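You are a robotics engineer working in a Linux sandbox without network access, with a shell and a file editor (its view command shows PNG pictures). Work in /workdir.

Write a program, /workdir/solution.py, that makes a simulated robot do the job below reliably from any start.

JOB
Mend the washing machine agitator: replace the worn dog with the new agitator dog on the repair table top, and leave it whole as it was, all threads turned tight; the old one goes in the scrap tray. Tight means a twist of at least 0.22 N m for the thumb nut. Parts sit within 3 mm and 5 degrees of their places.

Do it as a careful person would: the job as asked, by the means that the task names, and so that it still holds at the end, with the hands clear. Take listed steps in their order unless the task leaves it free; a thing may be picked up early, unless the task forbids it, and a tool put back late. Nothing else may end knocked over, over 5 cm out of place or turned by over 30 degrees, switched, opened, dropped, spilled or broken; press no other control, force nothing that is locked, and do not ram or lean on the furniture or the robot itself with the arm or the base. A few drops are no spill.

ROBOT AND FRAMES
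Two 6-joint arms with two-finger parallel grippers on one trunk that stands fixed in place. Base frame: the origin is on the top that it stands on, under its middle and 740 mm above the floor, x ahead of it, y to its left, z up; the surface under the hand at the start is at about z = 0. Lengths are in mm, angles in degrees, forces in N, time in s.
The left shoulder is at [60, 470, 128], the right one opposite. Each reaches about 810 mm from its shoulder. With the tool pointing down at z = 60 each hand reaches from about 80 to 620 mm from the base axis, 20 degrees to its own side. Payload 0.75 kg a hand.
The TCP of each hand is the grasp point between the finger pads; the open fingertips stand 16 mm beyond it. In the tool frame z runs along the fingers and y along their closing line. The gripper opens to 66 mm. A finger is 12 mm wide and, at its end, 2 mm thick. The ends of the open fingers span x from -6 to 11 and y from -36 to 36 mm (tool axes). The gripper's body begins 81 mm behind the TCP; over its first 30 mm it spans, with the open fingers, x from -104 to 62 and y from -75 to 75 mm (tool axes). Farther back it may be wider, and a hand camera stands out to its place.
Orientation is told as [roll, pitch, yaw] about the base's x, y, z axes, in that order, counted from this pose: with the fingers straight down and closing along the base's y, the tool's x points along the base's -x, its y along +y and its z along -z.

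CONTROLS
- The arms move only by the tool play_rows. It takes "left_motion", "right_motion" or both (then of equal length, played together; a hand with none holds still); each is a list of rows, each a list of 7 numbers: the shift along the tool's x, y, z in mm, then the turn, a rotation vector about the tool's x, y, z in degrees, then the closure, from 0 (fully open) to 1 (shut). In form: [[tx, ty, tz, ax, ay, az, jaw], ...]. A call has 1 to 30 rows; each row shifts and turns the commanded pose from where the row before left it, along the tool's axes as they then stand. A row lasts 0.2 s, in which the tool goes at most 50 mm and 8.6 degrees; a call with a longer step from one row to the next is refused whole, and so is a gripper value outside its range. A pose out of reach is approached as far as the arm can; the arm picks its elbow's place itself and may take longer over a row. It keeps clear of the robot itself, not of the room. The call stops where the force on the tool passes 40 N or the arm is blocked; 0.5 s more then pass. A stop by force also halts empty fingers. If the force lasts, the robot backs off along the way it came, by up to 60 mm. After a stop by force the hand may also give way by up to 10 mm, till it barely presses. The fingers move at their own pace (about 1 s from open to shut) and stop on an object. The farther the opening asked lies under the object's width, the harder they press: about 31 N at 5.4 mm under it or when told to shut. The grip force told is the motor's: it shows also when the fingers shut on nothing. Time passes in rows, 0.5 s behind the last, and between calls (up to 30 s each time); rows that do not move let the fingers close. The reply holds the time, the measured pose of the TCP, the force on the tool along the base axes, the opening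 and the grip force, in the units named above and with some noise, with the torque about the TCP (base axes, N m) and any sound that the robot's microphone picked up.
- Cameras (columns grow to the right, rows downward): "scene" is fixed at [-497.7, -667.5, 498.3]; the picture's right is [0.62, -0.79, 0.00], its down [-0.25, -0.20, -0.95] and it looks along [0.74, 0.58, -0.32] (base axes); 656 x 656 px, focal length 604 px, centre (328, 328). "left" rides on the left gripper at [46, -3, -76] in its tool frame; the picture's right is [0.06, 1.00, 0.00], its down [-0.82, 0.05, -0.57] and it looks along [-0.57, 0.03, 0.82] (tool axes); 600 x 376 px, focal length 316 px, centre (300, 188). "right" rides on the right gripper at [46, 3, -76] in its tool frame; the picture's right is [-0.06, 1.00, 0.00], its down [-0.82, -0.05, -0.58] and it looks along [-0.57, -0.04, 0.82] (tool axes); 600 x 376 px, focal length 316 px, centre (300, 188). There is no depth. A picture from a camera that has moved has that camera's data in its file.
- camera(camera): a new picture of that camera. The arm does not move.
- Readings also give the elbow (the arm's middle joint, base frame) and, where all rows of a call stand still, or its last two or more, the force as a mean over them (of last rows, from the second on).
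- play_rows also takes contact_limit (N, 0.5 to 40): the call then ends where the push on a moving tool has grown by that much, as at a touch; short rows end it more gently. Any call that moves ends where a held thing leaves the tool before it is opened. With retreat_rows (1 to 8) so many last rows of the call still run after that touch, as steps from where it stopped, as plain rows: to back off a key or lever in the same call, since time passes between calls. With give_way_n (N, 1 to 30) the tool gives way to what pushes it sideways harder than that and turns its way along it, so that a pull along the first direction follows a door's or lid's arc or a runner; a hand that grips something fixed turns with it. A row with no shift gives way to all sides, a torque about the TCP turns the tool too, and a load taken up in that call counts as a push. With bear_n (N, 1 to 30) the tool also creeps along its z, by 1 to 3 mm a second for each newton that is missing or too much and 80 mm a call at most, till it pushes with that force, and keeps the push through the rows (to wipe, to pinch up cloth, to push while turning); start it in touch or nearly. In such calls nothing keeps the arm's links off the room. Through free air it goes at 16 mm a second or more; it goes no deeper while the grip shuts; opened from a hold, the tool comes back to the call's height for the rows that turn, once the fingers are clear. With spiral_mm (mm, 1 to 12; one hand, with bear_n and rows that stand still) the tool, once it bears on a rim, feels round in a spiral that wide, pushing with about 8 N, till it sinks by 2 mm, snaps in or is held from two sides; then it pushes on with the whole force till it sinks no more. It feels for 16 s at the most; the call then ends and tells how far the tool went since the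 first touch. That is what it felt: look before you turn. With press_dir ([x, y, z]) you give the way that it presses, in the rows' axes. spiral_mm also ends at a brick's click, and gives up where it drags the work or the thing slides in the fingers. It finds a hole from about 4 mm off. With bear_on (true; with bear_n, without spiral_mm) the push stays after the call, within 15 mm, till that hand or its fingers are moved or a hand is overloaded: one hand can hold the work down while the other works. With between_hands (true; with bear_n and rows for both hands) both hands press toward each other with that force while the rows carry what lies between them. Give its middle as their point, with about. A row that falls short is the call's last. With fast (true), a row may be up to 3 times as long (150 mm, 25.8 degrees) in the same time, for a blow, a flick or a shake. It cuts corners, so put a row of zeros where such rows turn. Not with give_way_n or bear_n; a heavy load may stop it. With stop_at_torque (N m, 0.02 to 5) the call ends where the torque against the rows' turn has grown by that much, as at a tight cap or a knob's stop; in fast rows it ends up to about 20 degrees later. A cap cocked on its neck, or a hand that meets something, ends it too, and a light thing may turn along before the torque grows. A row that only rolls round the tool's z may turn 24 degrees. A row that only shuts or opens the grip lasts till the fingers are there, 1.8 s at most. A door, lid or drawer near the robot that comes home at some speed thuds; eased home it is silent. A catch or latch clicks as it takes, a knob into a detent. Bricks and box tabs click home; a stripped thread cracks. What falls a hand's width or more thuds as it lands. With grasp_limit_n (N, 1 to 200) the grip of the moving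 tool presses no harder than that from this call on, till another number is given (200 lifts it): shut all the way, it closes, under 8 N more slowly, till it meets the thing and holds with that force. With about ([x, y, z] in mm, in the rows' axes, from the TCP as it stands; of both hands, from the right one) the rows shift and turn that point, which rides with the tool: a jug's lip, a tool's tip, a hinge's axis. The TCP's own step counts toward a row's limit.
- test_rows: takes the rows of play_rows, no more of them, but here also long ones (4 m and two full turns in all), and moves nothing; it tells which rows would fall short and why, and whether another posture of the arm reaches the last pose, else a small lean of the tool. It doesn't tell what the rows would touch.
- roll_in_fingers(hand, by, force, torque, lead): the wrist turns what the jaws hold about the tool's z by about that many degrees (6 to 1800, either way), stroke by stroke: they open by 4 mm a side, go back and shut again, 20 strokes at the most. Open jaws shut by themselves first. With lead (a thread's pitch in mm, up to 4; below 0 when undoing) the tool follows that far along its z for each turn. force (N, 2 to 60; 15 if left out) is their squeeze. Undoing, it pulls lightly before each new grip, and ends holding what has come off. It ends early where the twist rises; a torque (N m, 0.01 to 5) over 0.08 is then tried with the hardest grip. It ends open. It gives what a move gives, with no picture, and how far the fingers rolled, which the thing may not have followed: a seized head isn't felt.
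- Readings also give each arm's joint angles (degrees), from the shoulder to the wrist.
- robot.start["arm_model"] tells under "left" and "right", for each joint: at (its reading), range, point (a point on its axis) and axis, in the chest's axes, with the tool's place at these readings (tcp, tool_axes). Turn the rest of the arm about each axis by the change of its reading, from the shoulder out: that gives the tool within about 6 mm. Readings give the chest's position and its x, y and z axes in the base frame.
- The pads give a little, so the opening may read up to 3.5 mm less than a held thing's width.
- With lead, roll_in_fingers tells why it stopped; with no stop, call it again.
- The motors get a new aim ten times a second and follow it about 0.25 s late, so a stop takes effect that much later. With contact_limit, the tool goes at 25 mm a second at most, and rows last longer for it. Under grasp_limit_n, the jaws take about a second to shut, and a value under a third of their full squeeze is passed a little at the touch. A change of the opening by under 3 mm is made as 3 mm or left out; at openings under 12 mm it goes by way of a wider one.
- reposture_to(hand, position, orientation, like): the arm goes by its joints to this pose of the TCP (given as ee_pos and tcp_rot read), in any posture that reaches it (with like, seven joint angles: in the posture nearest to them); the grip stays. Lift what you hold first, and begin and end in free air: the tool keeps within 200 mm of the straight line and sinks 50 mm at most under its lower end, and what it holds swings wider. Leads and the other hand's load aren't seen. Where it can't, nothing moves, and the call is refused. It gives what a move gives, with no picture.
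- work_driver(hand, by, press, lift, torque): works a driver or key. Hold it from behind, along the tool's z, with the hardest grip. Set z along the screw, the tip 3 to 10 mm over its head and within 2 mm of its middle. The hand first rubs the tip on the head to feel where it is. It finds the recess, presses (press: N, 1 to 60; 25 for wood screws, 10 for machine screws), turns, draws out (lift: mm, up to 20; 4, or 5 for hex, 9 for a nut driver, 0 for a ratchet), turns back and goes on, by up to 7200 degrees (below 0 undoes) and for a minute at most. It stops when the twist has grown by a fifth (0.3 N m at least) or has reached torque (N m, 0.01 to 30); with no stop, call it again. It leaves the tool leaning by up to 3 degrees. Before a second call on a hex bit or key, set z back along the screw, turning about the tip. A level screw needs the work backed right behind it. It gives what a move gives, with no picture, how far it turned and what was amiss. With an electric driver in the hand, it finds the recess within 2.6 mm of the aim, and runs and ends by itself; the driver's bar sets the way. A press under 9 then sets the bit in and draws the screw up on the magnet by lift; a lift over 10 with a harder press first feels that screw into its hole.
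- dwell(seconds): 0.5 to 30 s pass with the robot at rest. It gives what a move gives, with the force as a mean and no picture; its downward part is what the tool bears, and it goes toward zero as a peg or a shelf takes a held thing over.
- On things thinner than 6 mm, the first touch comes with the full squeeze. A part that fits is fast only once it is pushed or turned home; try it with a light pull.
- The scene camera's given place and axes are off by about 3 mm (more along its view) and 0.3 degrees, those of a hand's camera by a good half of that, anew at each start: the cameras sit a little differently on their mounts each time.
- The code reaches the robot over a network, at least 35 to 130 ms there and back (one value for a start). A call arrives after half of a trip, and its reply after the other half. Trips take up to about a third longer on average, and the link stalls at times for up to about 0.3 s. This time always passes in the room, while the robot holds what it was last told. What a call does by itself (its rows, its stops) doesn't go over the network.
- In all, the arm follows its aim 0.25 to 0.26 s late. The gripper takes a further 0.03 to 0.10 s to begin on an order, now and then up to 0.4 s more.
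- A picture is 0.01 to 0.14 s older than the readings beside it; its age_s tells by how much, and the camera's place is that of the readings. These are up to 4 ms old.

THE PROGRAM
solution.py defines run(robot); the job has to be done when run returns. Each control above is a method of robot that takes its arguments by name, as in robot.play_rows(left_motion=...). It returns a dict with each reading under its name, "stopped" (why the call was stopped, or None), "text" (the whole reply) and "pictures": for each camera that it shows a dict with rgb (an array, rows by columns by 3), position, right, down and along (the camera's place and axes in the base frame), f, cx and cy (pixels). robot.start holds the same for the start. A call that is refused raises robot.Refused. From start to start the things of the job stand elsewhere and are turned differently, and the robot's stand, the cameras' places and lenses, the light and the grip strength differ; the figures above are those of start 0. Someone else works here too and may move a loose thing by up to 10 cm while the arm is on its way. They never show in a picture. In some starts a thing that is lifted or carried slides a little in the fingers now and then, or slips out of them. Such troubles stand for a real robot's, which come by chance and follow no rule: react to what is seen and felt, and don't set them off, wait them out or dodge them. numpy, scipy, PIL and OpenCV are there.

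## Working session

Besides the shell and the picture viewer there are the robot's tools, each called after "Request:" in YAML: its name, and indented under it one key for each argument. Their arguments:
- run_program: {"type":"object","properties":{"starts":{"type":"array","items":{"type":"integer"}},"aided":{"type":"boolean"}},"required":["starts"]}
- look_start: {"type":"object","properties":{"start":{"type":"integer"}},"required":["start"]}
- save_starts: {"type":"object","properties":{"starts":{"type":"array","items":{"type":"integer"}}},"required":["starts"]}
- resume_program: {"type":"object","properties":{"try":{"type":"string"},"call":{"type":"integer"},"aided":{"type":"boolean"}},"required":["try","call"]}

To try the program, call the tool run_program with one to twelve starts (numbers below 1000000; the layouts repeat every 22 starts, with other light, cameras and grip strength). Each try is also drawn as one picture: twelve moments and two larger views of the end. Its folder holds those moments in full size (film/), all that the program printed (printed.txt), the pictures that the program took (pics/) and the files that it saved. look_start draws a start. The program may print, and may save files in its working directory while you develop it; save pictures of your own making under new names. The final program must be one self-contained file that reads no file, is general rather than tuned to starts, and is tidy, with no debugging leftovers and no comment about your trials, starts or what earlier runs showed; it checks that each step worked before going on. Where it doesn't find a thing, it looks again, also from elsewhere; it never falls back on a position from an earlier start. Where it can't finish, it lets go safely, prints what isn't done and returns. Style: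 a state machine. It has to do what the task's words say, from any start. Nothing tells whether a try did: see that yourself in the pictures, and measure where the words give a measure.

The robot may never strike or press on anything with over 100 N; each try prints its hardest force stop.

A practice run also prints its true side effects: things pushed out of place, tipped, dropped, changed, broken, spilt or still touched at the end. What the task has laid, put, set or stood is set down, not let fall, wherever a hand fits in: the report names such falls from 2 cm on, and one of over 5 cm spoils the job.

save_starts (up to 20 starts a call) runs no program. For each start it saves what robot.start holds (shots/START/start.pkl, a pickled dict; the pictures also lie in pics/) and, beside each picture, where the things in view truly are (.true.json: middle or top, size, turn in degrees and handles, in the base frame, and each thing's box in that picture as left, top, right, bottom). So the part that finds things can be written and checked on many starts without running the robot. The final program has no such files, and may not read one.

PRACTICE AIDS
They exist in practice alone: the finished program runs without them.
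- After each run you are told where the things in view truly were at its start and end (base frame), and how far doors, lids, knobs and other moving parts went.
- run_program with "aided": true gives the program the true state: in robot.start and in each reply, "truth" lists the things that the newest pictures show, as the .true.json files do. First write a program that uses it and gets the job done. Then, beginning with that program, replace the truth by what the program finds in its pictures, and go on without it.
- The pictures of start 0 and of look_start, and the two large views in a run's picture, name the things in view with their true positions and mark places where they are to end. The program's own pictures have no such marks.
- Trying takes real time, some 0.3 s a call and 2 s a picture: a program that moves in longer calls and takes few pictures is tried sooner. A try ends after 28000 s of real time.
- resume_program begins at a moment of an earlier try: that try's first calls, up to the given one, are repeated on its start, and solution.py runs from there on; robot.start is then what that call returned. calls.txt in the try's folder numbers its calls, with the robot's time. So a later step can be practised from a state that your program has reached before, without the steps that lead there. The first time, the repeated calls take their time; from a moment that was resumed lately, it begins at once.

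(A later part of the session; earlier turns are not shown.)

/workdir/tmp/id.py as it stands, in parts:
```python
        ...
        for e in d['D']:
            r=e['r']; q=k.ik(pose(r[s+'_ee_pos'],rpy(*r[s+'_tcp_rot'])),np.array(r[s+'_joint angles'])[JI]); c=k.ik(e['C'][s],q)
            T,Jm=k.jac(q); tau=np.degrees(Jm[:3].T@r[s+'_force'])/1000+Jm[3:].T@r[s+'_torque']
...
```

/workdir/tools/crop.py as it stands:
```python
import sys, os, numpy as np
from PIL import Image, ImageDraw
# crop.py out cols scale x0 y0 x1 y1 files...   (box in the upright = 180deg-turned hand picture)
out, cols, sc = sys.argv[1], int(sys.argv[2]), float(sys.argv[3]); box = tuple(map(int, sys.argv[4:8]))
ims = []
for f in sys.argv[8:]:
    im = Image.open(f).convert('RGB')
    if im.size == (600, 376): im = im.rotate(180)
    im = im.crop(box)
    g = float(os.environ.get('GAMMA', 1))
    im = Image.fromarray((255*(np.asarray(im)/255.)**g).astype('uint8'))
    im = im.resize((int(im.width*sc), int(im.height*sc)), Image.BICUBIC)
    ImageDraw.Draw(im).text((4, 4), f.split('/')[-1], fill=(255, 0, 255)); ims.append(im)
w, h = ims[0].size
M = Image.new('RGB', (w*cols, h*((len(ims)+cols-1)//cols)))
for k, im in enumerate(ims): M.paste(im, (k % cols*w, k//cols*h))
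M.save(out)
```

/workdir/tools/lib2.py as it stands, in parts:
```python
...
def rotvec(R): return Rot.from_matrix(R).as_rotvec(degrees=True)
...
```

View /workdir/tmp/m.png

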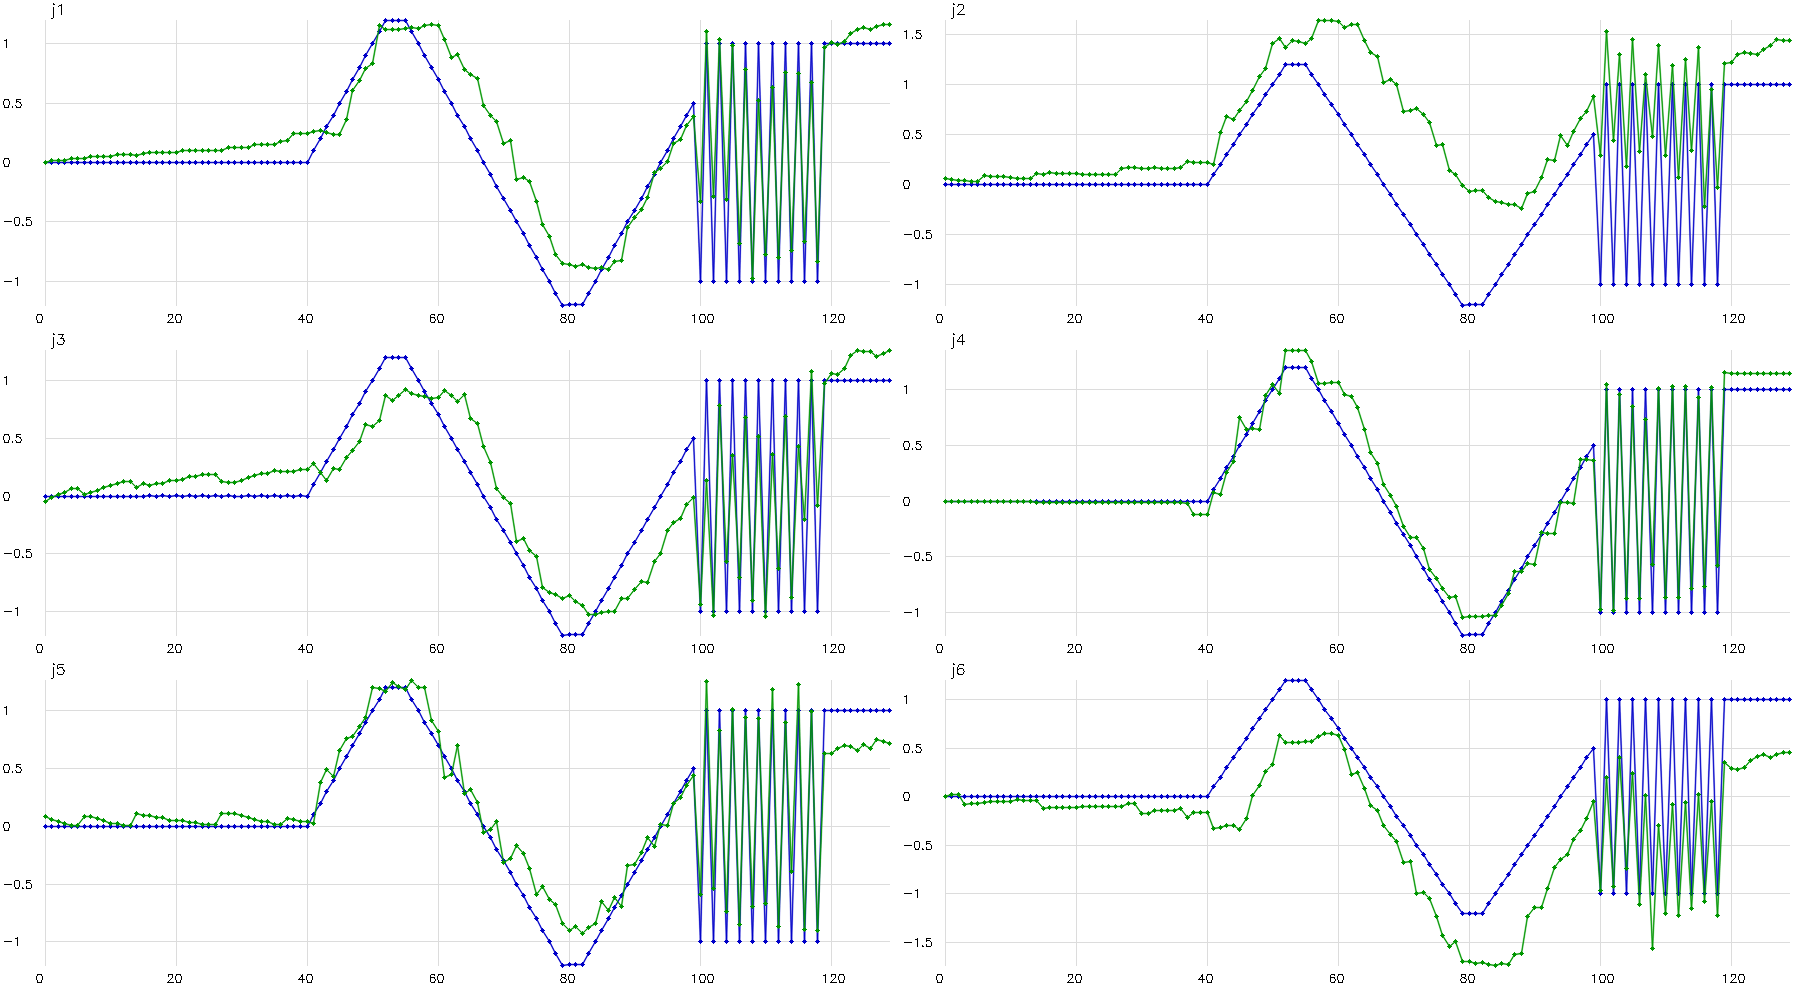

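```bash
cd /workdir && cat > tmp/id3.py <<'E'
import sys; sys.path.insert(0,'tools')
from lib2 import *
A=pickle.load(open('tmp/id.pkl','rb'))
rows=[]
for key,(Q,Cq,Tau,G,N,k,C) in A.items():
    e=Cq-Q; dq=np.diff(Q,axis=0,prepend=Q[:1]); out=[]
    for j in range(6):
        m=np.abs(dq[:,j])>0.3; X=np.c_[np.ones(len(Q)),np.sign(dq[:,j]),G[:,j]*(j>0)][m]
        b=np.linalg.lstsq(X,e[m,j],rcond=None)[0]; out.append(f'{b[0]:5.2f} {b[1]:4.2f} {b[2]:5.2f} s{np.std(e[m,j]-X@b):.2f}')
    print(key[0],key[1][0],' | '.join(out))
    for i in range(1,len(Q)):
        L=np.linalg.norm(C[i][:3,3]-C[i-1][:3,3]); a=np.linalg.norm(rotvec(C[i][:3,:3]@C[i-1][:3,:3].T))
        rows.append([L,a,np.abs(Cq[i]-Cq[i-1]).max(),abs(Cq[i,4]-Cq[i-1,4]),e[i,4]-e[i-1,4],e[i,3]-e[i-1,3],N[i][0]])
rows=np.array(rows)
for c,nm,ed in [(0,'L',[0,.01,.5,1,2,4,8,20,1000]),(2,'maxq',[0,.01,.15,.3,.6,1.2,2.5,5,200]),(3,'q5',[0,.001,.05,.1,.2,.4,1,3,200])]:
    print(nm,[(ed[i+1],int(m.sum()),round(float(rows[m,4].std()),3)) for i in range(len(ed)-1) for m in [(rows[:,c]>=ed[i])&(rows[:,c]<ed[i+1])] if m.any()])
E
python tmp/id3.py
```

```text
0 l -0.17 0.31  0.00 s0.18 | -0.03 0.37 -0.18 s0.22 |  4.03 0.32 -0.97 s0.27 |  0.17 0.13 -0.64 s0.15 | -0.87 0.04  0.02 s0.22 | -0.14 0.27 -16.04 s0.21
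0 r  0.21 0.26  0.00 s0.23 |  0.28 0.44 -0.21 s0.25 |  3.46 0.37 -0.90 s0.32 | -0.08 0.10 -0.61 s0.17 | -0.76 0.09 -0.15 s0.24 |  0.35 0.29 -7.27 s0.30
9 l -0.24 0.31  0.00 s0.17 | -0.31 0.38 -0.09 s0.23 |  3.20 0.44 -0.79 s0.25 |  0.19 0.11 -0.57 s0.14 | -0.81 0.08  0.23 s0.17 |  0.15 0.33 -16.37 s0.21
9 r  0.21 0.31  0.00 s0.22 | -0.05 0.41 -0.16 s0.28 |  4.46 0.43 -1.07 s0.34 | -0.16 0.09 -0.29 s0.16 | -0.89 0.07 -0.26 s0.22 |  0.31 0.29 -10.72 s0.31
18 l -0.13 0.25  0.00 s0.16 | -0.32 0.43 -0.17 s0.26 |  3.07 0.47 -0.65 s0.26 |  0.17 0.13 -0.70 s0.14 | -0.98 0.08 -0.13 s0.21 | -0.25 0.38 -10.91 s0.20
18 r  0.02 0.31  0.00 s0.22 |  0.08 0.45 -0.17 s0.23 |  2.82 0.39 -0.67 s0.26 |  0.10 0.14 -0.51 s0.16 | -0.76 0.06 -0.59 s0.21 |  0.36 0.30 -5.96 s0.28
L [(0.01, 60, 0.074), (0.5, 78, 0.172), (1, 153, 0.17), (2, 165, 0.237), (4, 177, 0.231), (8, 150, 0.308), (20, 120, 0.257), (1000, 177, 0.373)]
maxq [(0.01, 60, 0.074), (0.15, 90, 0.167), (0.3, 150, 0.162), (0.6, 177, 0.208), (1.2, 183, 0.259), (2.5, 153, 0.277), (5, 93, 0.325), (200, 174, 0.374)]
q5 [(0.001, 63, 0.076), (0.05, 132, 0.139), (0.1, 105, 0.15), (0.2, 135, 0.193), (0.4, 171, 0.232), (1, 177, 0.272), (3, 144, 0.345), (200, 153, 0.384)]
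```

```bash
cd /workdir && cat > tools/kin3.py <<'E'
import numpy as np, cv2
from scipy.spatial.transform import Rotation
UPPER, FORE, HAND = np.array([60., 0, 300]), 300., 199.7
DOWN = np.diag([-1., 1, -1, 1])
def turn(axis, angle):
    a = np.radians(angle); i, j = (axis+1) % 3, (axis+2) % 3
    T = np.zeros(np.shape(a)+(4, 4)); T[..., axis, axis] = T[..., 3, 3] = 1
    T[..., i, i] = T[..., j, j] = np.cos(a); T[..., j, i] = np.sin(a); T[..., i, j] = -np.sin(a)
    return T
def shift(x=0., y=0., z=0.):
    p = np.stack(np.broadcast_arrays(x, y, z), -1)
    T = np.zeros(p.shape[:-1]+(4, 4))+np.eye(4); T[..., :3, 3] = p
    return T
def twist(v):
    T = shift(*v[:3]); T[:3, :3] = cv2.Rodrigues(np.radians(v[3:]))[0]; return T
def untwist(T): return np.r_[T[:3, 3], Rotation.from_matrix(T[:3, :3]).as_rotvec(degrees=True)]
inv = np.linalg.inv
def carry(T, P): return np.asarray(P)@np.swapaxes(T[..., :3, :3], -1, -2)+(T[..., None, :3, 3] if T.ndim > 2 else T[:3, 3])
def links(q):
    q = np.moveaxis(np.asarray(q), -1, 0)
    elbow = turn(2, q[0])@turn(1, q[1])@shift(*UPPER)@turn(1, q[2])
    wrist = elbow@shift(z=FORE)@turn(2, q[3])@turn(1, q[4])
    return elbow, wrist, wrist@turn(2, q[5])@shift(z=HAND)
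def joints(T):
    w = T[..., :3, 3]-HAND*T[..., :3, 2]; up = np.linalg.norm(UPPER); d = np.linalg.norm(w, axis=-1)
    with np.errstate(invalid='ignore'):
        line = np.arctan2(np.hypot(w[..., 0], w[..., 1]), w[..., 2])
        q1 = np.degrees(np.arctan2(w[..., 1], w[..., 0]))
        q2 = np.degrees(line-np.arccos((up**2+d**2-FORE**2)/(2*up*d))-np.arctan2(UPPER[0], UPPER[2]))
        q23 = np.degrees(line+np.arccos((FORE**2+d**2-up**2)/(2*FORE*d)))
        R = turn(1, -q23)@turn(2, -q1)@T
        return np.stack([q1, q2, q23-q2, *np.degrees([np.arctan2(R[..., 1, 2], R[..., 0, 2]), np.arccos(np.clip(R[..., 2, 2], -1, 1)), np.arctan2(R[..., 2, 1], -R[..., 2, 0])])], -1)
def weight(q):
    elbow, wrist, tool = links(q); e, w = elbow[..., :3, 3], wrist[..., :3, 3]; c = (tool@[-8, 0, -105, 1])[..., :3]
    hand = 0.7*(c-w)+0.12*47*wrist[..., :3, 2]
    fore = hand+1.32*(w-e)
    whole = fore+2.14*e
    moment = lambda axis, arm: -9.81e-3*(axis[..., 0]*arm[..., 1]-axis[..., 1]*arm[..., 0])
    return np.stack([0*e[..., 0], moment(elbow[..., :3, 1], whole), moment(elbow[..., :3, 1], fore), moment(elbow[..., :3, 2], hand), moment(wrist[..., :3, 1], hand), moment(tool[..., :3, 2], hand)], -1)
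def reading(r, side):
    a = r[side+'_tcp_rot']; return shift(*r[side+'_ee_pos'])@turn(2, a[2])@turn(1, a[1])@turn(0, a[0])@DOWN
E
cat > tmp/id4.py <<'E'
import sys; sys.path.insert(0,'tools')
from kin3 import *
import pickle
np.set_printoptions(precision=2, suppress=True, linewidth=170)
from scipy.optimize import least_squares
for s in (0,5,13):
    d=pickle.load(open(f'shots/{s}/start.pkl','rb')); print(d['chest position'],d['chest axes'],[d['arm_model'][k]['point'][1] for k in('left','right')], d['left_ee_pos'], d['right_ee_pos'])
data=[]
for st in (0,9,18):
    d=pickle.load(open(f'runs/015_start{st}/D.pkl','rb'))
    for s,sg in (('left',-1),('right',1)):
        B=shift(60,-470*sg,128); T=np.array([inv(B)@reading(e['r'],s) for e in d['D']]); Q=joints(T)
        Jr=np.array([e['r'][s+'_joint angles'] for e in d['D']])[:,[0,1,3,4,5,6]]*[sg,1,1,sg,1,sg]
        print(st,s,(Q-Jr).mean(0),(Q-Jr).std(0), np.abs(links(Q)[2]-T).max())
        data.append((Q,np.array([inv(B)@e['C'][s] for e in d['D']]),weight(Q)))
def res(x,show=False):
    out=[]
    for k,(Q,C,W) in enumerate(data):
        G=C[0]@twist(x[30+6*k:36+6*k])@inv(C[0]); e=joints(G@C)-Q; dq=np.diff(Q,axis=0,prepend=Q[:1]); m=np.abs(dq)>0.3
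        r=(e-x[:6]*np.sign(dq)-x[6:12]*W-x[12:18]-x[18:24]*np.sign(dq)*np.abs(W))
        if show: print(x[30+6*k:36+6*k],np.sqrt((r**2*m).sum(0)/m.sum(0)))
        out+= [r[m], x[30+6*k:36+6*k]*[.1,.1,.1,1,1,1]]
    return np.concatenate(out+[x[:30]*0.1,x[12:18]*W0,x[18:24]*W1])
for W0,W1 in((100,100),(0.1,100),(0.1,0.3)):
    x=least_squares(res,np.zeros(66)).x; print(x[:24].reshape(4,6)); res(x,True)
E
python tmp/id4.py
```

```text
[-0.0, -0.1, 127.9] [[1.0, 0.0004, 0.0], [-0.0004, 1.0, 0.0], [0.0, 0.0, 1.0]] [[60.0, 470.0, 0.0], [60.0, -470.0, 0.0]] [300.7, 470.6, 358.5] [266.7, -322.9, 364.5]
[-0.0, 0.1, 127.8] [[1.0, 0.0, 0.0], [0.0, 1.0, 0.0], [0.0, 0.0, 1.0]] [[60.0, 470.0, 0.0], [60.0, -470.0, 0.0]] [300.0, 469.4, 327.0] [351.9, -482.3, 333.1]
[0.1, -0.1, 128.0] [[1.0, 0.0004, 0.0], [-0.0004, 1.0, 0.0], [0.0, 0.0, 1.0]] [[60.0, 470.0, 0.0], [60.0, -470.0, 0.0]] [300.0, 470.0, 328.5] [271.2, -320.1, 332.8]
0 left [ 0.   -0.1   0.12  0.   -0.06 -0.05] [0.04 0.04 0.05 0.05 0.05 0.05] 2.2737367544323206e-13
0 right [ 0.   -0.11  0.13 -0.   -0.07  0.04] [0.04 0.04 0.07 0.05 0.06 0.05] 2.5579538487363607e-13
9 left [-0.   -0.1   0.13  0.   -0.06 -0.05] [0.04 0.04 0.06 0.05 0.06 0.05] 2.5579538487363607e-13
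9 right [ 0.01 -0.1   0.12 -0.   -0.06  0.05] [0.04 0.04 0.06 0.05 0.05 0.05] 2.5579538487363607e-13
18 left [-0.   -0.1   0.12 -0.   -0.05 -0.05] [0.04 0.04 0.05 0.05 0.05 0.05] 2.5579538487363607e-13
18 right [-0.01 -0.11  0.13 -0.   -0.06  0.04] [0.04 0.04 0.06 0.05 0.05 0.05] 1.7053025658242404e-13
[[ 0.3   0.4   0.41  0.12  0.07  0.29]
 [ 0.   -0.15 -0.12 -0.85 -0.09 -0.28]
 [-0.   -0.    0.    0.   -0.    0.  ]
 [-0.    0.    0.    0.   -0.   -0.  ]]
[ 0.78 -0.24 -4.19 -0.18  0.02 -0.  ] [0.18 0.21 0.27 0.15 0.22 0.21]
[ 1.11 -1.82 -3.54 -0.02  0.08 -0.15] [0.18 0.2  0.33 0.17 0.25 0.27]
[ 0.59  0.11 -3.92 -0.23  0.04  0.33] [0.17 0.23 0.23 0.15 0.17 0.21]
[ 1.   -1.32 -4.41 -0.11  0.14 -0.14] [0.19 0.26 0.35 0.16 0.21 0.25]
[ 0.37 -0.4  -4.25 -0.24  0.13 -0.18] [0.17 0.24 0.26 0.15 0.2  0.19]
[ 1.   -1.22 -3.99  0.11 -0.01 -0.27] [0.2  0.21 0.27 0.16 0.21 0.26]
[[ 0.3   0.39  0.4   0.12  0.07  0.29]
 [-0.   -0.14 -0.33 -0.82 -0.06 -1.52]
 [-0.03 -0.12  0.94  0.08 -0.13  0.05]
 [ 0.    0.    0.    0.   -0.   -0.  ]]
[ 0.65 -0.19 -3.88 -0.23 -0.06  0.05] [0.18 0.22 0.27 0.15 0.22 0.21]
[ 1.07 -1.75 -3.18 -0.1   0.07 -0.1 ] [0.18 0.2  0.32 0.17 0.25 0.27]
[ 0.41  0.19 -3.62 -0.28 -0.04  0.38] [0.17 0.23 0.23 0.14 0.17 0.22]
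[ 0.95 -1.21 -4.08 -0.19  0.12 -0.09] [0.19 0.26 0.34 0.16 0.21 0.25]
[ 0.2  -0.33 -3.93 -0.28  0.06 -0.13] [0.17 0.24 0.26 0.14 0.2  0.19]
[ 1.01 -1.13 -3.54  0.03 -0.02 -0.22] [0.2  0.2  0.26 0.16 0.21 0.25]
[[ 0.3   0.01 -0.49  0.1   0.12  0.29]
 [ 0.   -0.14 -0.28 -0.78 -0.12 -1.31]
 [-0.04 -0.13  0.71  0.09 -0.12  0.05]
 [ 0.    0.09  0.24  0.21 -0.5  -0.12]]
[ 0.72 -0.19 -4.04 -0.23 -0.08  0.05] [0.18 0.18 0.27 0.15 0.21 0.21]
[ 0.98 -1.72 -3.17 -0.1   0.09 -0.1 ] [0.18 0.17 0.32 0.17 0.24 0.27]
[ 0.46  0.18 -3.76 -0.27 -0.06  0.38] [0.17 0.2  0.24 0.14 0.17 0.22]
[ 0.89 -1.2  -4.09 -0.19  0.13 -0.09] [0.19 0.25 0.34 0.16 0.21 0.25]
[ 0.26 -0.32 -4.1  -0.28  0.04 -0.13] [0.17 0.22 0.26 0.14 0.19 0.19]
[ 0.93 -1.11 -3.53  0.03 -0.01 -0.22] [0.2  0.19 0.25 0.16 0.21 0.25]
```

```bash
cd /workdir && sed -i 's/np.array(\[60., 0, 300\])/np.array([59.5, 0, 300])/' tools/kin3.py && cat > tools/arm3.py <<'E'
import pickle
np.set_printoptions(precision=2, suppress=True, linewidth=170)
OUT = open('out.txt', 'w') if __name__ not in ('lib3',) else None
LOG = []
def log(*a): print(*a, file=OUT, flush=True)
def save(): pickle.dump(LOG, open('log.pkl', 'wb'))
def show(r, names=None):
    for o in r.get('truth', []):
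        if names is None or any(n in o['name'] for n in names): log('   ', *[f'{v}' for k, v in o.items() if k != 'box'])
def truth(r, name):
    for o in r.get('truth', []):
        if o['name'] == name: return o
def down(p, yaw, lean=0.): return shift(*p)@turn(2, yaw)@turn(1, lean)@DOWN
def angles(T): return Rotation.from_matrix((T@DOWN)[:3, :3]).as_euler('xyz', degrees=True)
SAG = np.array([0, -0.145, -0.12, -0.85, -0.1, 0])
FLEX = np.array([0, 0, 0, -0.3, -0.28, -3.0])
BAND, BAND_LOAD = np.array([0.3, 0.02, 0.4, 0.12, 0.07, 0.29]), np.array([0, 0.088, 0, 0, 0, 0])
class Arm:
    def __init__(s, robot, side, off=np.zeros(6)):
        s.robot, s.side = robot, side
        s.base = shift(60, 470 if side == 'left' else -470, 128); s.offset = np.array(off, float)
        s.note(robot.start); s.resync(); s.jaw = 1-s.gap/66 if robot.start[side+'_gripper_force'] < 3 else 1.
        s.jaw = float(np.clip(s.jaw, 0, 1))
    def note(s, r):
        s.r = r; s.q = joints(inv(s.base)@reading(r, s.side)); s.T = s.tool(s.q)
        s.force = np.array(r[s.side+'_force']); s.gap = r[s.side+'_finger_gap']
    def tool(s, q): return s.base@links(q+s.offset+FLEX*weight(q))[2]
    def solve(s, T):
        q = joints(inv(s.base)@T)-s.offset
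        return q-FLEX*weight(q)
    def resync(s):
        s.command = links(s.q+SAG*weight(s.q))[2]; s.trim = np.zeros(6); s.bias = np.zeros(6); s.way = np.zeros(6)
    def send(s, targets, quiet=False, **k):
        rows = []
        for T in targets:
            rows.append([*np.round(untwist(inv(s.command)@T), 4).tolist(), s.jaw]); s.command = T
        for i in range(0, len(rows), 30):
            r = s.robot.play_rows(**{s.side+'_motion': rows[i:i+30]}, **k); s.note(r)
            if r['stopped']: s.resync(); break
        return r
    def run(s, Q, relax=True, learn=True, quiet=False, **k):
        Q = np.array(Q); last = s.q.copy(); way = np.zeros(6); ways = []
        for q in Q:
            moved = np.abs(q-last) > 0.03
            way = np.where(moved, np.sign(q-last), way); last = np.where(moved, q, last); ways.append(way)
        W = weight(Q); span = np.abs(Q[-1]-s.q)
        s.trim = s.bias+(s.trim-s.bias)*np.exp(-span/1.5)
        rest = Q+SAG*W+s.trim; C = rest+np.array(ways)*(BAND+BAND_LOAD*np.abs(W))
        C = np.vstack([C, C[-1], C[-1], rest[-1]]) if relax else C
        r = s.send(links(C)[2], **k); miss = s.q-Q[-1]
        if learn and not r['stopped']:
            s.trim = s.trim-miss*np.where(way != 0, 0.8, 0.5)
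            s.bias = s.bias+(s.trim-s.bias)*0.3*(span > 1)
        if not quiet: s.say(r, 'err', (s.T-s.tool(Q[-1]))[:3, 3], 'dq', miss)
        return r
    def say(s, r, *a):
        log(f"t={r['t']}", s.T[:3, 3].round(1), angles(s.T).round(1), *a, 'F', s.force, r[s.side+'_torque'], 'gap', s.gap, r[s.side+'_gripper_force'], r['stopped'] or '')
        extra = [l for l in r['text'].split('\n') if not l.startswith(('t:', 'left_', 'right_', 'chest', 'left joints', 'right joints'))]
        if extra: log('   >>', extra)
    def line(s, G, step=25.):
        d = G[:3, 3]-s.T[:3, 3]; rv = untwist(inv(s.T)@G)*[0, 0, 0, 1, 1, 1]
        n = int(max(np.linalg.norm(d)/step, np.linalg.norm(rv)/6))+1
        Q = s.solve(np.array([shift(*(d*t))@s.T@twist(rv*t) for t in np.arange(1, n+1)/n]))
        assert np.isfinite(Q).all() and np.abs(Q[:, 0]).max() < 76 and Q[:, 4].max() < 125, Q
        return Q
    def go(s, G, step=25., **k): return s.run(s.line(G, step), **k)
    def swing(s, G, **k):
        q = s.solve(G); n = int(np.abs(q-s.q).sum()/6)+1
        return s.run(s.q+(q-s.q)*np.arange(1, n+1)[:, None]/n, **k)
    def settle(s, G, tol=0.35, n=12):
        scale = np.array([tol, tol, 0.9, 0.6, 0.6, 0.7])
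        def error(q):
            T = s.tool(q); return np.r_[(T-G)[:3, 3], untwist(T@inv(G))[3:]]/scale
        for i in range(n):
            e = error(s.q)
            if np.hypot(e[0], e[1]) < 1 and np.abs(e).max() < 1: break
            Jm = np.array([error(s.q+d*0.1)-e for d in np.eye(6)]).T/0.1
            for use in ([3, 4], [3, 4, 5], [1, 3, 4], [2, 3, 4], [0, 3, 4, 5], [1, 2, 3, 4], range(6)):
                dq = np.zeros(6); dq[use] = -np.linalg.lstsq(Jm[:, use], e)[0]
                if np.abs(e+Jm@dq).max() < 0.8: break
            s.run([s.q+dq], quiet=True)
        s.say(s.r, 'settled', i, error(s.q)*scale)
    def grip(s, gap, **k):
        s.jaw = float(np.clip(1-gap/66, 0, 1)); r = s.send([s.command], **k); s.say(r, 'grip'); return r
    def dwell(s, t=1.):
        r = s.robot.dwell(seconds=t); s.note(r); s.say(r, 'dwell'); return r
    def look(s, tag='', cam=None):
        r = s.robot.camera(camera=cam or s.side)
        LOG.append(dict(side=s.side, cam=cam or s.side, tag=tag, T=s.T, q=s.q, gap=s.gap, pic=r['pictures'][cam or s.side], truth=r.get('truth')))
        return r
OFF = [1.04, 0.21, 0.28, -0.89, -1.25, -1.68]
def run(robot):
    try: main(robot)
    finally: save()
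E
cat > tools/e12.py <<'E'
def main(robot):
    h = Arm(robot, 'right', OFF); A = np.array([202.6, -98.8, 0.])
    u = lambda a: np.array([np.cos(np.radians(a)), np.sin(np.radians(a)), 0])
    h.swing(down(A+[0, 0, 240], -11))
    yaw = 169.; D = A+28*u(yaw)
    at = lambda z, d=0: down(D+[0, 0, z]+d, yaw-180)
    h.jaw = 1-32/66
    h.go(at(165)); h.settle(at(165)); r = h.look('worn'); show(r, ['worn', 'base'])
    h.go(at(137), 8); h.settle(at(137)); h.look('worn')
    h.grip(0); h.look('held'); h.go(at(146), 3); h.settle(at(146)); r = h.look('held'); show(r, ['worn', 'base'])
    for d in [0*u(0), 0.7*u(yaw), -0.7*u(yaw), 0.7*u(yaw+90), -0.7*u(yaw+90), 1.4*u(yaw), -1.4*u(yaw), 1.4*u(yaw+90), -1.4*u(yaw+90)]:
        log('offset', d)
        h.settle(at(144.5, d))
        for z in (142, 139.5, 137, 135): 
            h.go(at(z, d), 1.5, relax=False, learn=False)
            if h.force[2] > 6: break
        r = h.look('held'); show(r, ['worn', 'base'])
        h.go(shift(0, 0, 145-h.T[2, 3])@h.T, 3)
    h.go(at(175)); h.look('held'); h.go(at(240)); h.look('held')
    P = np.array([330, -130, 0.]); h.swing(down(P+[0, 0, 240], 0)); h.go(down(P+[0, 0, 35], 0)); h.look('held'); h.go(down(P+[0, 0, 24], 0), 3); h.grip(35)
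    h.go(down(P+[0, 0, 60], 0)); r = h.look('worn table'); show(r, ['worn']); h.go(down(P+[0, 0, 240], 0))
    h.swing(at(240)); h.look('pocket'); h.go(at(165)); h.look('pocket'); h.go(at(145)); h.look('pocket'); h.go(at(145, -20*u(yaw))); h.look('pocket'); h.go(at(145, 20*u(yaw))); h.look('pocket'); h.go(at(240))
    for y in (40, 80, -60):
        h.swing(down(D+[0, 0, 240], y)); h.go(down(D-10*u(y)+[0, 0, 160], y)); h.look('pocket'); h.go(down(D+[0, 0, 240], y))
E
cat tools/kin3.py tools/arm3.py > tools/lib3.py; cat tools/lib3.py tools/e12.py > solution.py
```

```text
(no output)
```

Request:
resume_program:
  try: "014_start0"
  call: 185
  aided: true

```text
start 0: the program ran to its end; ended at 737 s after 166 calls; force stops 0; side effects: none; picture: runs/017_start0/film.png
truly, at the start (base frame, mm): agitator base middle [199.0, -99.0, 105.0], turned -104.0 degrees; thrust ring middle [199.0, -99.0, 57.0], turned -104.0 degrees; agitator dog middle [39.0, -170.0, 11.0], turned 13.0 degrees; auger sleeve middle [199.0, -99.0, 108.0], turned -104.0 degrees; retainer plate middle [199.0, -99.0, 166.0], turned -104.0 degrees; softener cup middle [199.0, -99.0, 198.0], turned -104.0 degrees; scrap top [191.0, 164.0, 4.0], turned -56.0 degrees; leaflet middle [507.0, -301.0, 133.0], turned -91.0 degrees; washer parts box middle [530.0, 420.0, 40.0], turned -78.0 degrees
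truly, at the end (base frame, mm): agitator base middle [214.0, -102.0, 105.0], turned -102.0 degrees; thrust ring middle [214.0, -103.0, 58.0], turned -102.0 degrees; dog carrier middle [214.0, -103.0, 113.0], turned -103.0 degrees; agitator dog middle [208.0, -130.0, 123.0], turned -105.0 degrees; agitator dog middle [241.0, -109.0, 123.0], turned -14.0 degrees; agitator dog middle [221.0, -75.0, 123.0], turned 77.0 degrees; agitator dog middle [39.0, -170.0, 11.0], turned 13.0 degrees; auger sleeve middle [149.0, -278.0, 48.0], turned -101.0 degrees; retainer plate middle [319.0, -483.0, 10.0], turned -140.0 degrees; thumb nut middle [301.0, -262.0, 9.0], turned -140.0 degrees; softener cup middle [215.0, -390.0, 37.0], turned -133.0 degrees; worn dog middle [331.0, -132.0, 11.0], turned 179.0 degrees; scrap top [191.0, 164.0, 4.0], turned -56.0 degrees; scrap tray middle [191.0, 164.0, 11.0], turned -56.0 degrees; washer parts box middle [530.0, 420.0, 40.0], turned -78.0 degrees; leaflet middle [507.0, -301.0, 133.0], turned -91.0 degrees
```

```bash
cd /workdir && cut -c1-175 runs/017_start0/out.txt | sed 's/dq \[[^]]*\]//' | head -110
```

```text
t=518.3 [203.8 -98.6 244.9] [  0.8  -0.1 -10.8] err [1.18 0.15 4.89]  F [1.9 4.3 1.8] [-0.09, -0.01, 0.02] gap 65.9 0.1 
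t=520.3 [176.7 -93.2 166.5] [  0.3   0.  -10.7] err [1.54 0.27 1.48]  F [ 0.6  2.3 -0.9] [0.05, -0.05, -0.05] gap 31.9 0.1 
t=537.3 [175.3 -93.  165.2] [  0.3   0.3 -10.7] settled 11 [0.23 0.44 0.17 0.35 0.28 0.27] F [ 0.1 -2.1 -1.8] [0.06, 0.04, 0.04] gap 31.9 0.0 
    agitator base [203.0, -99.0, 105.0] [220.0, 220.0, 210.0] -101.0 0 [0.0, 210.0]
    worn dog [175.0, -94.0, 123.0] [16.0, 18.0, 22.0] 169.0 0 [112.0, 134.0]
t=539.4 [175.4 -93.5 140.5] [  0.4   0.1 -11. ] err [ 0.33 -0.03  3.51]  F [ 0.3 -0.5 -0.2] [0.06, 0.03, 0.07] gap 31.9 0.0 
t=556.5 [175.5 -93.2 137.3] [ -0.1  -0.  -11. ] settled 11 [ 0.41  0.25  0.29 -0.11 -0.    0.05] F [ 0.4  1.  -0.7] [-0.03, -0.01, 0.02] gap 31.9 0.0 
t=557.8 [175.  -93.  137.3] [ -0.1   0.2 -11.1] grip F [-0.5 -0.4 -0.3] [0.03, -0.03, -0.04] gap 17.3 30.8 
t=559.7 [175.4 -93.  146.1] [ -0.   -0.  -11.1] err [0.25 0.41 0.09]  F [ 0.2  2.6 -0.7] [0.02, -0.04, 0.01] gap 17.3 31.1 
t=562.5 [174.8 -93.5 146.2] [ -0.1   0.1 -11.2] settled 2 [-0.35  0.    0.18 -0.09  0.09 -0.18] F [1.3 3.4 0.1] [-0.06, 0.0, 0.0] gap 17.3 30.9 
    agitator base [203.0, -99.0, 105.0] [220.0, 220.0, 210.0] -101.0 0 [0.0, 210.0]
    worn dog [175.0, -94.0, 132.0] [16.0, 18.0, 22.0] 169.0 0 [121.0, 143.0]
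offset [0. 0. 0.]
t=569.8 [175.3 -93.1 145.2] [ -0.   -0.1 -11.1] settled 5 [ 0.14  0.31  0.7  -0.03 -0.13 -0.07] F [-0.5  0.4 -1. ] [0.06, 0.01, 0.03] gap 17.3 30.8 
t=571.0 [174.8 -93.7 142. ] [ -0.    0.1 -11. ] err [-0.36 -0.23 -0.01]  F [-0.1  2.5  2.4] [-0.07, -0.01, 0.0] gap 17.3 30.8 
t=572.0 [175.1 -93.1 140.8] [  0.2  -0.  -11. ] err [0.02 0.37 1.31]  F [0.6 0.5 1.5] [-0.03, -0.01, 0.03] gap 17.3 30.5 
t=573.2 [174.9 -92.5 138.3] [  0.2  -0.  -11. ] err [-0.2   0.96  1.31]  F [0.1 0.8 2.4] [-0.06, 0.03, 0.05] gap 17.3 30.9 
t=574.4 [174.9 -92.8 137. ] [  0.1  -0.  -11. ] err [-0.2   0.65  2.01]  F [0.  1.4 6.9] [-0.16, 0.02, -0.01] gap 17.3 31.8 
    agitator base [203.0, -99.0, 105.0] [220.0, 220.0, 210.0] -101.0 0 [0.0, 210.0]
    worn dog [175.0, -93.0, 123.0] [16.0, 18.0, 22.0] 169.0 0 [112.0, 134.0]
t=576.3 [175.  -93.4 146.2] [  0.3  -0.  -11. ] err [ 0.05 -0.64  1.21]  F [1.8 3.2 0.5] [-0.08, 0.03, 0.02] gap 17.3 30.9 
offset [-0.69  0.13  0.  ]
t=583.3 [174.7 -93.5 144.7] [ -0.3   0.2 -11. ] settled 5 [ 0.24 -0.15  0.17 -0.27  0.23  0.02] F [0.1 1.  0.1] [-0.07, 0.03, 0.02] gap 17.3 30.4 
t=584.3 [174.9 -93.2 143.3] [  0.3  -0.1 -11.1] err [0.52 0.16 1.32]  F [2.4 6.3 0.3] [-0.02, 0.04, 0.08] gap 17.3 30.9 
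t=585.5 [174.8 -93.4 140.9] [  0.4  -0.1 -11.1] err [ 0.41 -0.06  1.43]  F [-0.2  0.6  1.4] [-0.06, -0.03, 0.04] gap 17.3 31.2 
t=586.8 [174.4 -94.  139.2] [  0.4  -0.1 -11.1] err [ 0.01 -0.67  2.23]  F [0.5 0.8 2. ] [-0.06, -0.05, -0.03] gap 17.3 31.2 
t=588.0 [174.4 -93.8 138. ] [  0.5  -0.1 -10.8] err [-0.   -0.48  3.04]  F [-0.2 -0.3  1.5] [-0.05, -0.04, -0.04] gap 17.3 31.6 
    agitator base [203.0, -99.0, 105.0] [220.0, 220.0, 210.0] -101.0 0 [0.0, 210.0]
    worn dog [175.0, -94.0, 124.0] [16.0, 18.0, 22.0] 169.0 1 [113.0, 135.0]
t=589.9 [174.8 -93.8 146.4] [  0.9  -0.2 -10.8] err [ 0.34 -0.03  1.45]  F [0.6 2.5 0. ] [-0.04, 0.05, 0.03] gap 17.3 30.5 
offset [ 0.69 -0.13 -0.  ]
t=601.3 [176.1 -93.6 144.2] [ -0.3  -0.5 -10.7] settled 8 [ 0.26 -0.04 -0.29 -0.42 -0.45  0.33] F [ 1.1 -0.7 -1.4] [0.08, 0.06, 0.09] gap 17.3 31.6 
t=602.3 [175.8 -92.7 143.4] [  0.1  -0.2 -10.8] err [0.04 0.84 1.41]  F [1.3 5.8 0.6] [-0.07, -0.01, 0.01] gap 17.3 31.2 
t=603.5 [175.5 -93.1 142. ] [  0.3  -0.1 -10.9] err [-0.26  0.53  2.52]  F [0.  2.4 8.6] [-0.05, 0.02, 0.06] gap 17.3 31.1 
    agitator base [203.0, -99.0, 105.0] [220.0, 220.0, 210.0] -101.0 0 [0.0, 210.0]
    worn dog [176.0, -93.0, 128.0] [16.0, 18.0, 22.0] 169.0 1 [117.0, 139.0]
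t=605.0 [175.4 -93.7 145.9] [  0.5  -0.1 -10.9] err [-0.17 -0.68  0.93]  F [ 0.   2.1 -1.8] [-0.04, 0.05, -0.01] gap 17.3 31.2 
offset [-0.13 -0.69  0.  ]
t=612.1 [174.9 -94.3 145.2] [ -0.   -0.  -10.9] settled 5 [-0.1  -0.12  0.7  -0.02 -0.03  0.13] F [ 0.6  0.7 -1.2] [-0.06, 0.04, 0.01] gap 17.3 31.2 
t=613.3 [175.1 -93.4 143.4] [  0.1   0.1 -11.1] err [0.07 0.77 1.39]  F [-0.1  1.4  2.6] [-0.04, -0.02, 0.05] gap 17.3 30.7 
t=614.5 [175.4 -93.3 141.2] [  0.1  -0.  -11. ] err [0.46 0.87 1.7 ]  F [-0.1  1.   2.1] [-0.04, 0.05, -0.1] gap 17.3 30.7 
t=615.7 [175.3 -93.8 138.3] [  0.2  -0.  -11. ] err [0.36 0.34 1.31]  F [-0.1  0.8  3.2] [-0.06, -0.01, -0.03] gap 17.3 31.4 
t=616.9 [175.3 -93.6 137.1] [  0.2  -0.  -11. ] err [0.35 0.54 2.11]  F [0.9 0.8 6.5] [-0.12, 0.0, -0.02] gap 17.3 30.7 
    agitator base [203.0, -99.0, 105.0] [220.0, 220.0, 210.0] -101.0 0 [0.0, 210.0]
    worn dog [176.0, -94.0, 123.0] [16.0, 18.0, 22.0] 169.0 0 [112.0, 134.0]
t=618.8 [175.3 -92.9 146.4] [  0.5   0.1 -11. ] err [-0.07  0.67  1.41]  F [-0.8 -0.2 -0.7] [0.02, -0.08, 0.0] gap 17.3 30.7 
offset [ 0.13  0.69 -0.  ]
t=626.1 [175.5 -92.8 144.9] [  0.2   0.1 -11. ] settled 5 [0.2  0.02 0.4  0.2  0.02 0.03] F [1.6 3.1 0.2] [0.0, -0.1, -0.04] gap 17.3 31.1 
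t=627.1 [174.9 -93.1 143. ] [  0.1  -0.1 -11.1] err [-0.31 -0.29  1.01]  F [1.  1.  3.5] [-0.06, 0.06, 0.08] gap 17.3 30.7 
t=628.3 [175.3 -92.8 141.1] [  0.2  -0.1 -11. ] err [ 0.08 -0.    1.61]  F [-1.3  0.8  2.5] [-0.07, 0.02, -0.02] gap 17.3 31.1 
t=629.5 [175.4 -92.1 138.6] [  0.2  -0.1 -11. ] err [0.16 0.68 1.61]  F [-0.2  0.8  3.1] [-0.1, -0.05, -0.06] gap 17.3 30.4 
t=630.7 [175.3 -91.8 137.1] [  0.1  -0.  -11.1] err [0.05 0.97 2.1 ]  F [-0.2  0.2  1.8] [-0.1, -0.04, -0.03] gap 17.3 30.7 
    agitator base [203.0, -99.0, 105.0] [220.0, 220.0, 210.0] -101.0 0 [0.0, 210.0]
    worn dog [176.0, -92.0, 123.0] [16.0, 18.0, 22.0] 169.0 0 [112.0, 134.0]
t=632.6 [175.4 -91.7 146.2] [  0.5  -0.  -11.1] err [0.14 0.07 1.21]  F [0.4 2.1 0.9] [-0.05, 0.04, 0.03] gap 17.3 31.0 
offset [-1.37  0.27  0.  ]
t=636.9 [173.7 -93.4 144.6] [ -0.6   0.4 -11.1] settled 3 [-0.07 -0.21  0.14 -0.51  0.49 -0.08] F [-0.1  0.4 -0.5] [-0.09, 0.01, 0.03] gap 17.3 31.2 
t=637.9 [174.2 -93.  143. ] [  0.    0.2 -11.2] err [0.5  0.2  0.98]  F [3.2 6.6 0.2] [-0.03, 0.08, 0.05] gap 17.3 30.7 
t=639.1 [174.2 -93.2 140.9] [  0.1  -0.  -11.1] err [ 0.49 -0.    1.4 ]  F [0.7 1.3 2.3] [-0.08, -0.03, -0.1] gap 17.3 31.6 
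t=640.3 [174.4 -93.1 139.1] [  0.2  -0.  -11. ] err [0.68 0.09 2.11]  F [0.  0.6 1.7] [-0.07, -0.01, -0.04] gap 17.3 30.8 
t=641.5 [173.9 -93.6 137. ] [  0.2  -0.  -11. ] err [ 0.18 -0.43  2.02]  F [2.3 2.5 5.2] [-0.1, -0.01, 0.07] gap 17.3 31.5 
    agitator base [203.0, -99.0, 105.0] [220.0, 220.0, 210.0] -101.0 0 [0.0, 210.0]
    worn dog [174.0, -94.0, 123.0] [16.0, 18.0, 22.0] 169.0 0 [112.0, 134.0]
t=643.5 [174.  -93.5 146.2] [  0.3  -0.  -11. ] err [0.04 0.17 1.21]  F [ 1.   2.8 -0.2] [-0.07, 0.03, 0.02] gap 17.3 31.0 
offset [ 1.37 -0.27 -0.  ]
t=656.1 [176.7 -93.7 145.1] [ -0.   -0.2 -10.9] settled 9 [ 0.18 -0.01  0.6  -0.06 -0.23  0.13] F [-0.9 -0.5 -1.5] [-0.03, 0.01, 0.01] gap 17.3 31.1 
t=657.4 [177.6 -94.2 142.8] [  0.1   0.1 -11.1] err [ 1.09 -0.43  0.79]  F [-0.9 -0.5  5.7] [-0.11, -0.1, -0.02] gap 17.3 31.1 
t=658.6 [177.6 -93.9 142.8] [  0.1  -0.1 -11.1] err [ 1.08 -0.22  3.31]  F [0.  0.2 8.8] [-0.14, 0.04, 0.08] gap 17.3 30.9 
    agitator base [203.0, -99.0, 105.0] [220.0, 220.0, 210.0] -101.0 0 [0.0, 210.0]
    worn dog [178.0, -94.0, 129.0] [16.0, 18.0, 22.0] 168.0 0 [118.0, 140.0]
t=660.2 [178.1 -93.3 144.7] [  0.2  -0.2 -11.1] err [ 0.5   0.63 -0.29]  F [-0.3  2.1 -1. ] [0.04, -0.06, -0.05] gap 17.3 30.6 
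offset [-0.27 -1.37  0.  ]
t=665.8 [174.7 -94.8 144.9] [ -0.4   0.4 -11.1] settled 4 [-0.15  0.04  0.35 -0.32  0.45 -0.08] F [-0.3  0.4 -0.9] [0.03, -0.1, -0.03] gap 17.3 31.0 
t=666.8 [175.4 -94.  143.4] [  0.2   0.2 -11. ] err [0.52 0.86 1.4 ]  F [1.6 5.3 0.5] [0.0, 0.03, 0.05] gap 17.3 31.1 
t=668.0 [175.6 -93.6 142. ] [  0.2  -0.  -11. ] err [0.7  1.26 2.51]  F [0.5 0.6 4.2] [-0.02, 0.08, 0.08] gap 17.3 31.2 
t=669.4 [174.9 -94.8 137. ] [  0.1  -0.  -11. ] err [0.1  0.01 0.01]  F [1.7 2.4 0.8] [-0.09, -0.03, 0.05] gap 17.3 30.7 
t=670.4 [174.9 -94.8 136.8] [  0.1  -0.  -10.9] err [0.1  0.01 1.81]  F [0.6 1.7 6.1] [-0.2, -0.02, -0.03] gap 17.3 30.7 
    agitator base [203.0, -99.0, 105.0] [220.0, 220.0, 210.0] -101.0 0 [0.0, 210.0]
    worn dog [175.0, -95.0, 123.0] [16.0, 18.0, 22.0] 168.0 0 [112.0, 134.0]
t=672.4 [175.5 -93.9 146.7] [  0.5  -0.  -11. ] err [0.53 0.88 1.72]  F [ 0.2  3.1 -0.7] [-0.06, 0.02, 0.01] gap 17.3 30.9 
offset [ 0.27  1.37 -0.  ]
t=678.1 [175.5 -91.9 145. ] [  0.2   0.2 -11. ] settled 4 [0.16 0.23 0.49 0.22 0.12 0.02] F [-0.4 -0.5 -0.7] [-0.03, 0.05, -0.04] gap 17.3 31.0 
t=679.1 [176.1 -91.4 143.2] [  0.2  -0.  -11. ] err [0.74 0.63 1.2 ]  F [ 0.  -1.4  4.3] [-0.01, 0.06, 0.09] gap 17.3 30.9 
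t=680.3 [176.2 -91.  143.1] [  0.4  -0.  -11. ] err [0.83 1.04 3.61]  F [ 0.3 -0.2  8.2] [-0.08, 0.11, 0.07] gap 17.3 31.0 
    agitator base [203.0, -99.0, 105.0] [220.0, 220.0, 210.0] -101.0 0 [0.0, 210.0]
    worn dog [176.0, -91.0, 129.0] [16.0, 18.0, 22.0] 168.0 0 [118.0, 140.0]
t=681.8 [176.3 -90.4 145.4] [  0.6  -0.1 -11. ] err [0.1  0.62 0.41]  F [0.7 1.7 0.1] [-0.07, 0.08, -0.02] gap 17.3 30.3 
t=683.4 [175.4 -93.9 176.2] [  0.1  -0.1 -11.1] err [ 0.29 -0.47  1.17]  F [0.9 3.8 0.2] [-0.04, 0.01, -0.02] gap 17.3 30.7 
t=685.3 [175.  -94.9 241.2] [ -0.    0.1 -10.8] err [-0.11 -1.45  1.15]  F [-0.4 -2.2 -1.1] [0.02, -0.01, -0.03] gap 17.3 31.0 
t=689.2 [ 332.5 -131.1  242.6] [-0.  -0.1 -0.1] err [ 2.46 -1.08  2.62]  F [-2.6 -3.6 -2.4] [-0.01, -0.07, 0.01] gap 17.3 30.6 
t=692.2 [ 329.7 -125.9   37.1] [0.1 0.1 0.3] err [-0.34  4.12  2.06]  F [-0.7 -1.2 -0.2] [0.09, 0.02, 0.05] gap 17.3 31.2 
t=694.5 [ 330.8 -129.4   25.9] [ 0.2  0.1 -0. ] err [0.83 0.58 1.9 ]  F [ 0.   0.5 -0.5] [-0.06, 0.01, 0.01] gap 17.3 31.0 
t=695.6 [ 330.6 -129.2   25.9] [ 0.2  0.1 -0.1] grip F [-1.6 -1.8 -0.5] [0.0, -0.04, -0.01] gap 35.1 0.1 
t=697.2 [ 330.1 -129.5   59.9] [ 0.1  0.2 -0.2] err [ 0.09  0.48 -0.07]  F [ 0.5  0.3 -1. ] [0.0, -0.05, 0.0] gap 35.1 0.1 
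    worn dog [331.0, -132.0, 11.0] [16.0, 18.0, 22.0] 179.0 0 [0.0, 22.0]
t=700.1 [ 330.3 -130.5  239.3] [ 0.1 -0.2 -0. ] err [ 0.33 -0.52 -0.67]  F [ 0.7  0.9 -0.4] [-0.04, -0.01, -0.01] gap 35.1 0.0 
t=703.9 [175.2 -94.2 240.7] [  0.3  -0.2 -10.9] err [ 0.08 -0.74  0.68]  F [0.9 2.8 0.8] [-0.04, 0.0, -0.03] gap 35.1 0.0 
t=706.0 [175.1 -95.2 165.8] [  0.2  -0.3 -10.9] err [-0.03 -1.74  0.8 ]  F [ 0.  -2.8 -1.2] [0.03, 0.02, 0.01] gap 35.1 0.1 
t=707.5 [174.9 -94.2 146.4] [ -0.    0.1 -11.1] err [-0.23 -0.7   1.39]  F [-0.8 -1.6 -1.7] [0.06, -0.02, -0.04] gap 35.1 0.0 
t=709.0 [192.4 -95.6 145.2] [  0.2   0.1 -10.6] err [-2.35  1.66  0.18]  F [-1.2  2.1  2.3] [-0.07, 0.06, 0.02] gap 35.1 0.1 
t=710.7 [156.4 -89.2 145. ] [  0.2  -0.2 -10.8] err [0.89 0.44 0.02]  F [0.7 4.5 0. ] [-0.05, 0.06, 0.01] gap 35.1 0.0 
t=712.8 [176.2 -94.1 239.2] [ -0.   -0.1 -11. ] err [ 1.08 -0.65 -0.84]  F [-0.2 -0.8 -0.4] [0.08, 0.0, 0.03] gap 35.1 0.1 
t=715.8 [175.1 -93.1 239.9] [ 0.1  0.2 40.1] err [-0.06  0.39 -0.06]  F [-0.6  0.5 -0.9] [0.07, 0.02, -0.08] gap 35.1 0.0 
t=717.9 [ 166.5 -100.4  160.3] [-0.2 -0.2 40.2] err [-0.96 -0.51  0.33]  F [-0.3  1.7 -0.2] [-0.08, -0.01, -0.03] gap 35.1 0.0 
t=720.0 [176.2 -94.6 239.3] [-0.1  0.2 40. ] err [ 1.07 -1.11 -0.65]  F [ 0.7 -2.6 -2.6] [0.06, -0.05, 0.0] gap 35.1 0.0 
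t=722.6 [175.4 -93.5 240.9] [ 0.  -0.1 79.8] err [ 0.32 -0.08  0.86]  F [-0.8 -2.8 -1.6] [0.08, 0.05, -0.05] gap 35.1 0.0 
t=724.6 [ 169.4 -101.2  160.8] [ 0.2 -0.5 80.9] err [-3.97  2.14  0.82]  F [-0.9  1.3 -0.8] [-0.01, -0.08, 0.18] gap 35.0 0.0 
t=726.7 [177.2 -95.9 239.7] [-0.   0.1 79.5] err [ 2.08 -2.48 -0.34]  F [-0.9 -4.5 -3.9] [0.03, -0.03, -0.05] gap 35.1 0.0 
t=732.7 [175.4 -92.  239.7] [ -0.   -0.2 -60. ] err [ 0.3   1.42 -0.25]  F [-0.2  0.1 -0.3] [0.1, -0.01, -0.02] gap 35.1 0.0 
t=734.7 [170.3 -85.1 160.7] [ -0.    0.  -59.7] err [ 0.21 -0.29  0.75]  F [-0.3  0.2 -1. ] [0.01, -0.02, -0.05] gap 35.1 0.0 
```

```bash
cd /workdir && ls runs/017_start0/pics/*.png | wc -l; F=$(ls runs/017_start0/pics/*right.png); A=($F); python tools/crop.py tmp/m.png 4 1.6 150 70 450 350 ${A[1]} ${A[2]} ${A[3]} ${A[4]} ${A[13]} ${A[14]} ${A[15]} ${A[16]} ${A[@]: -8}
```

```text
25
```

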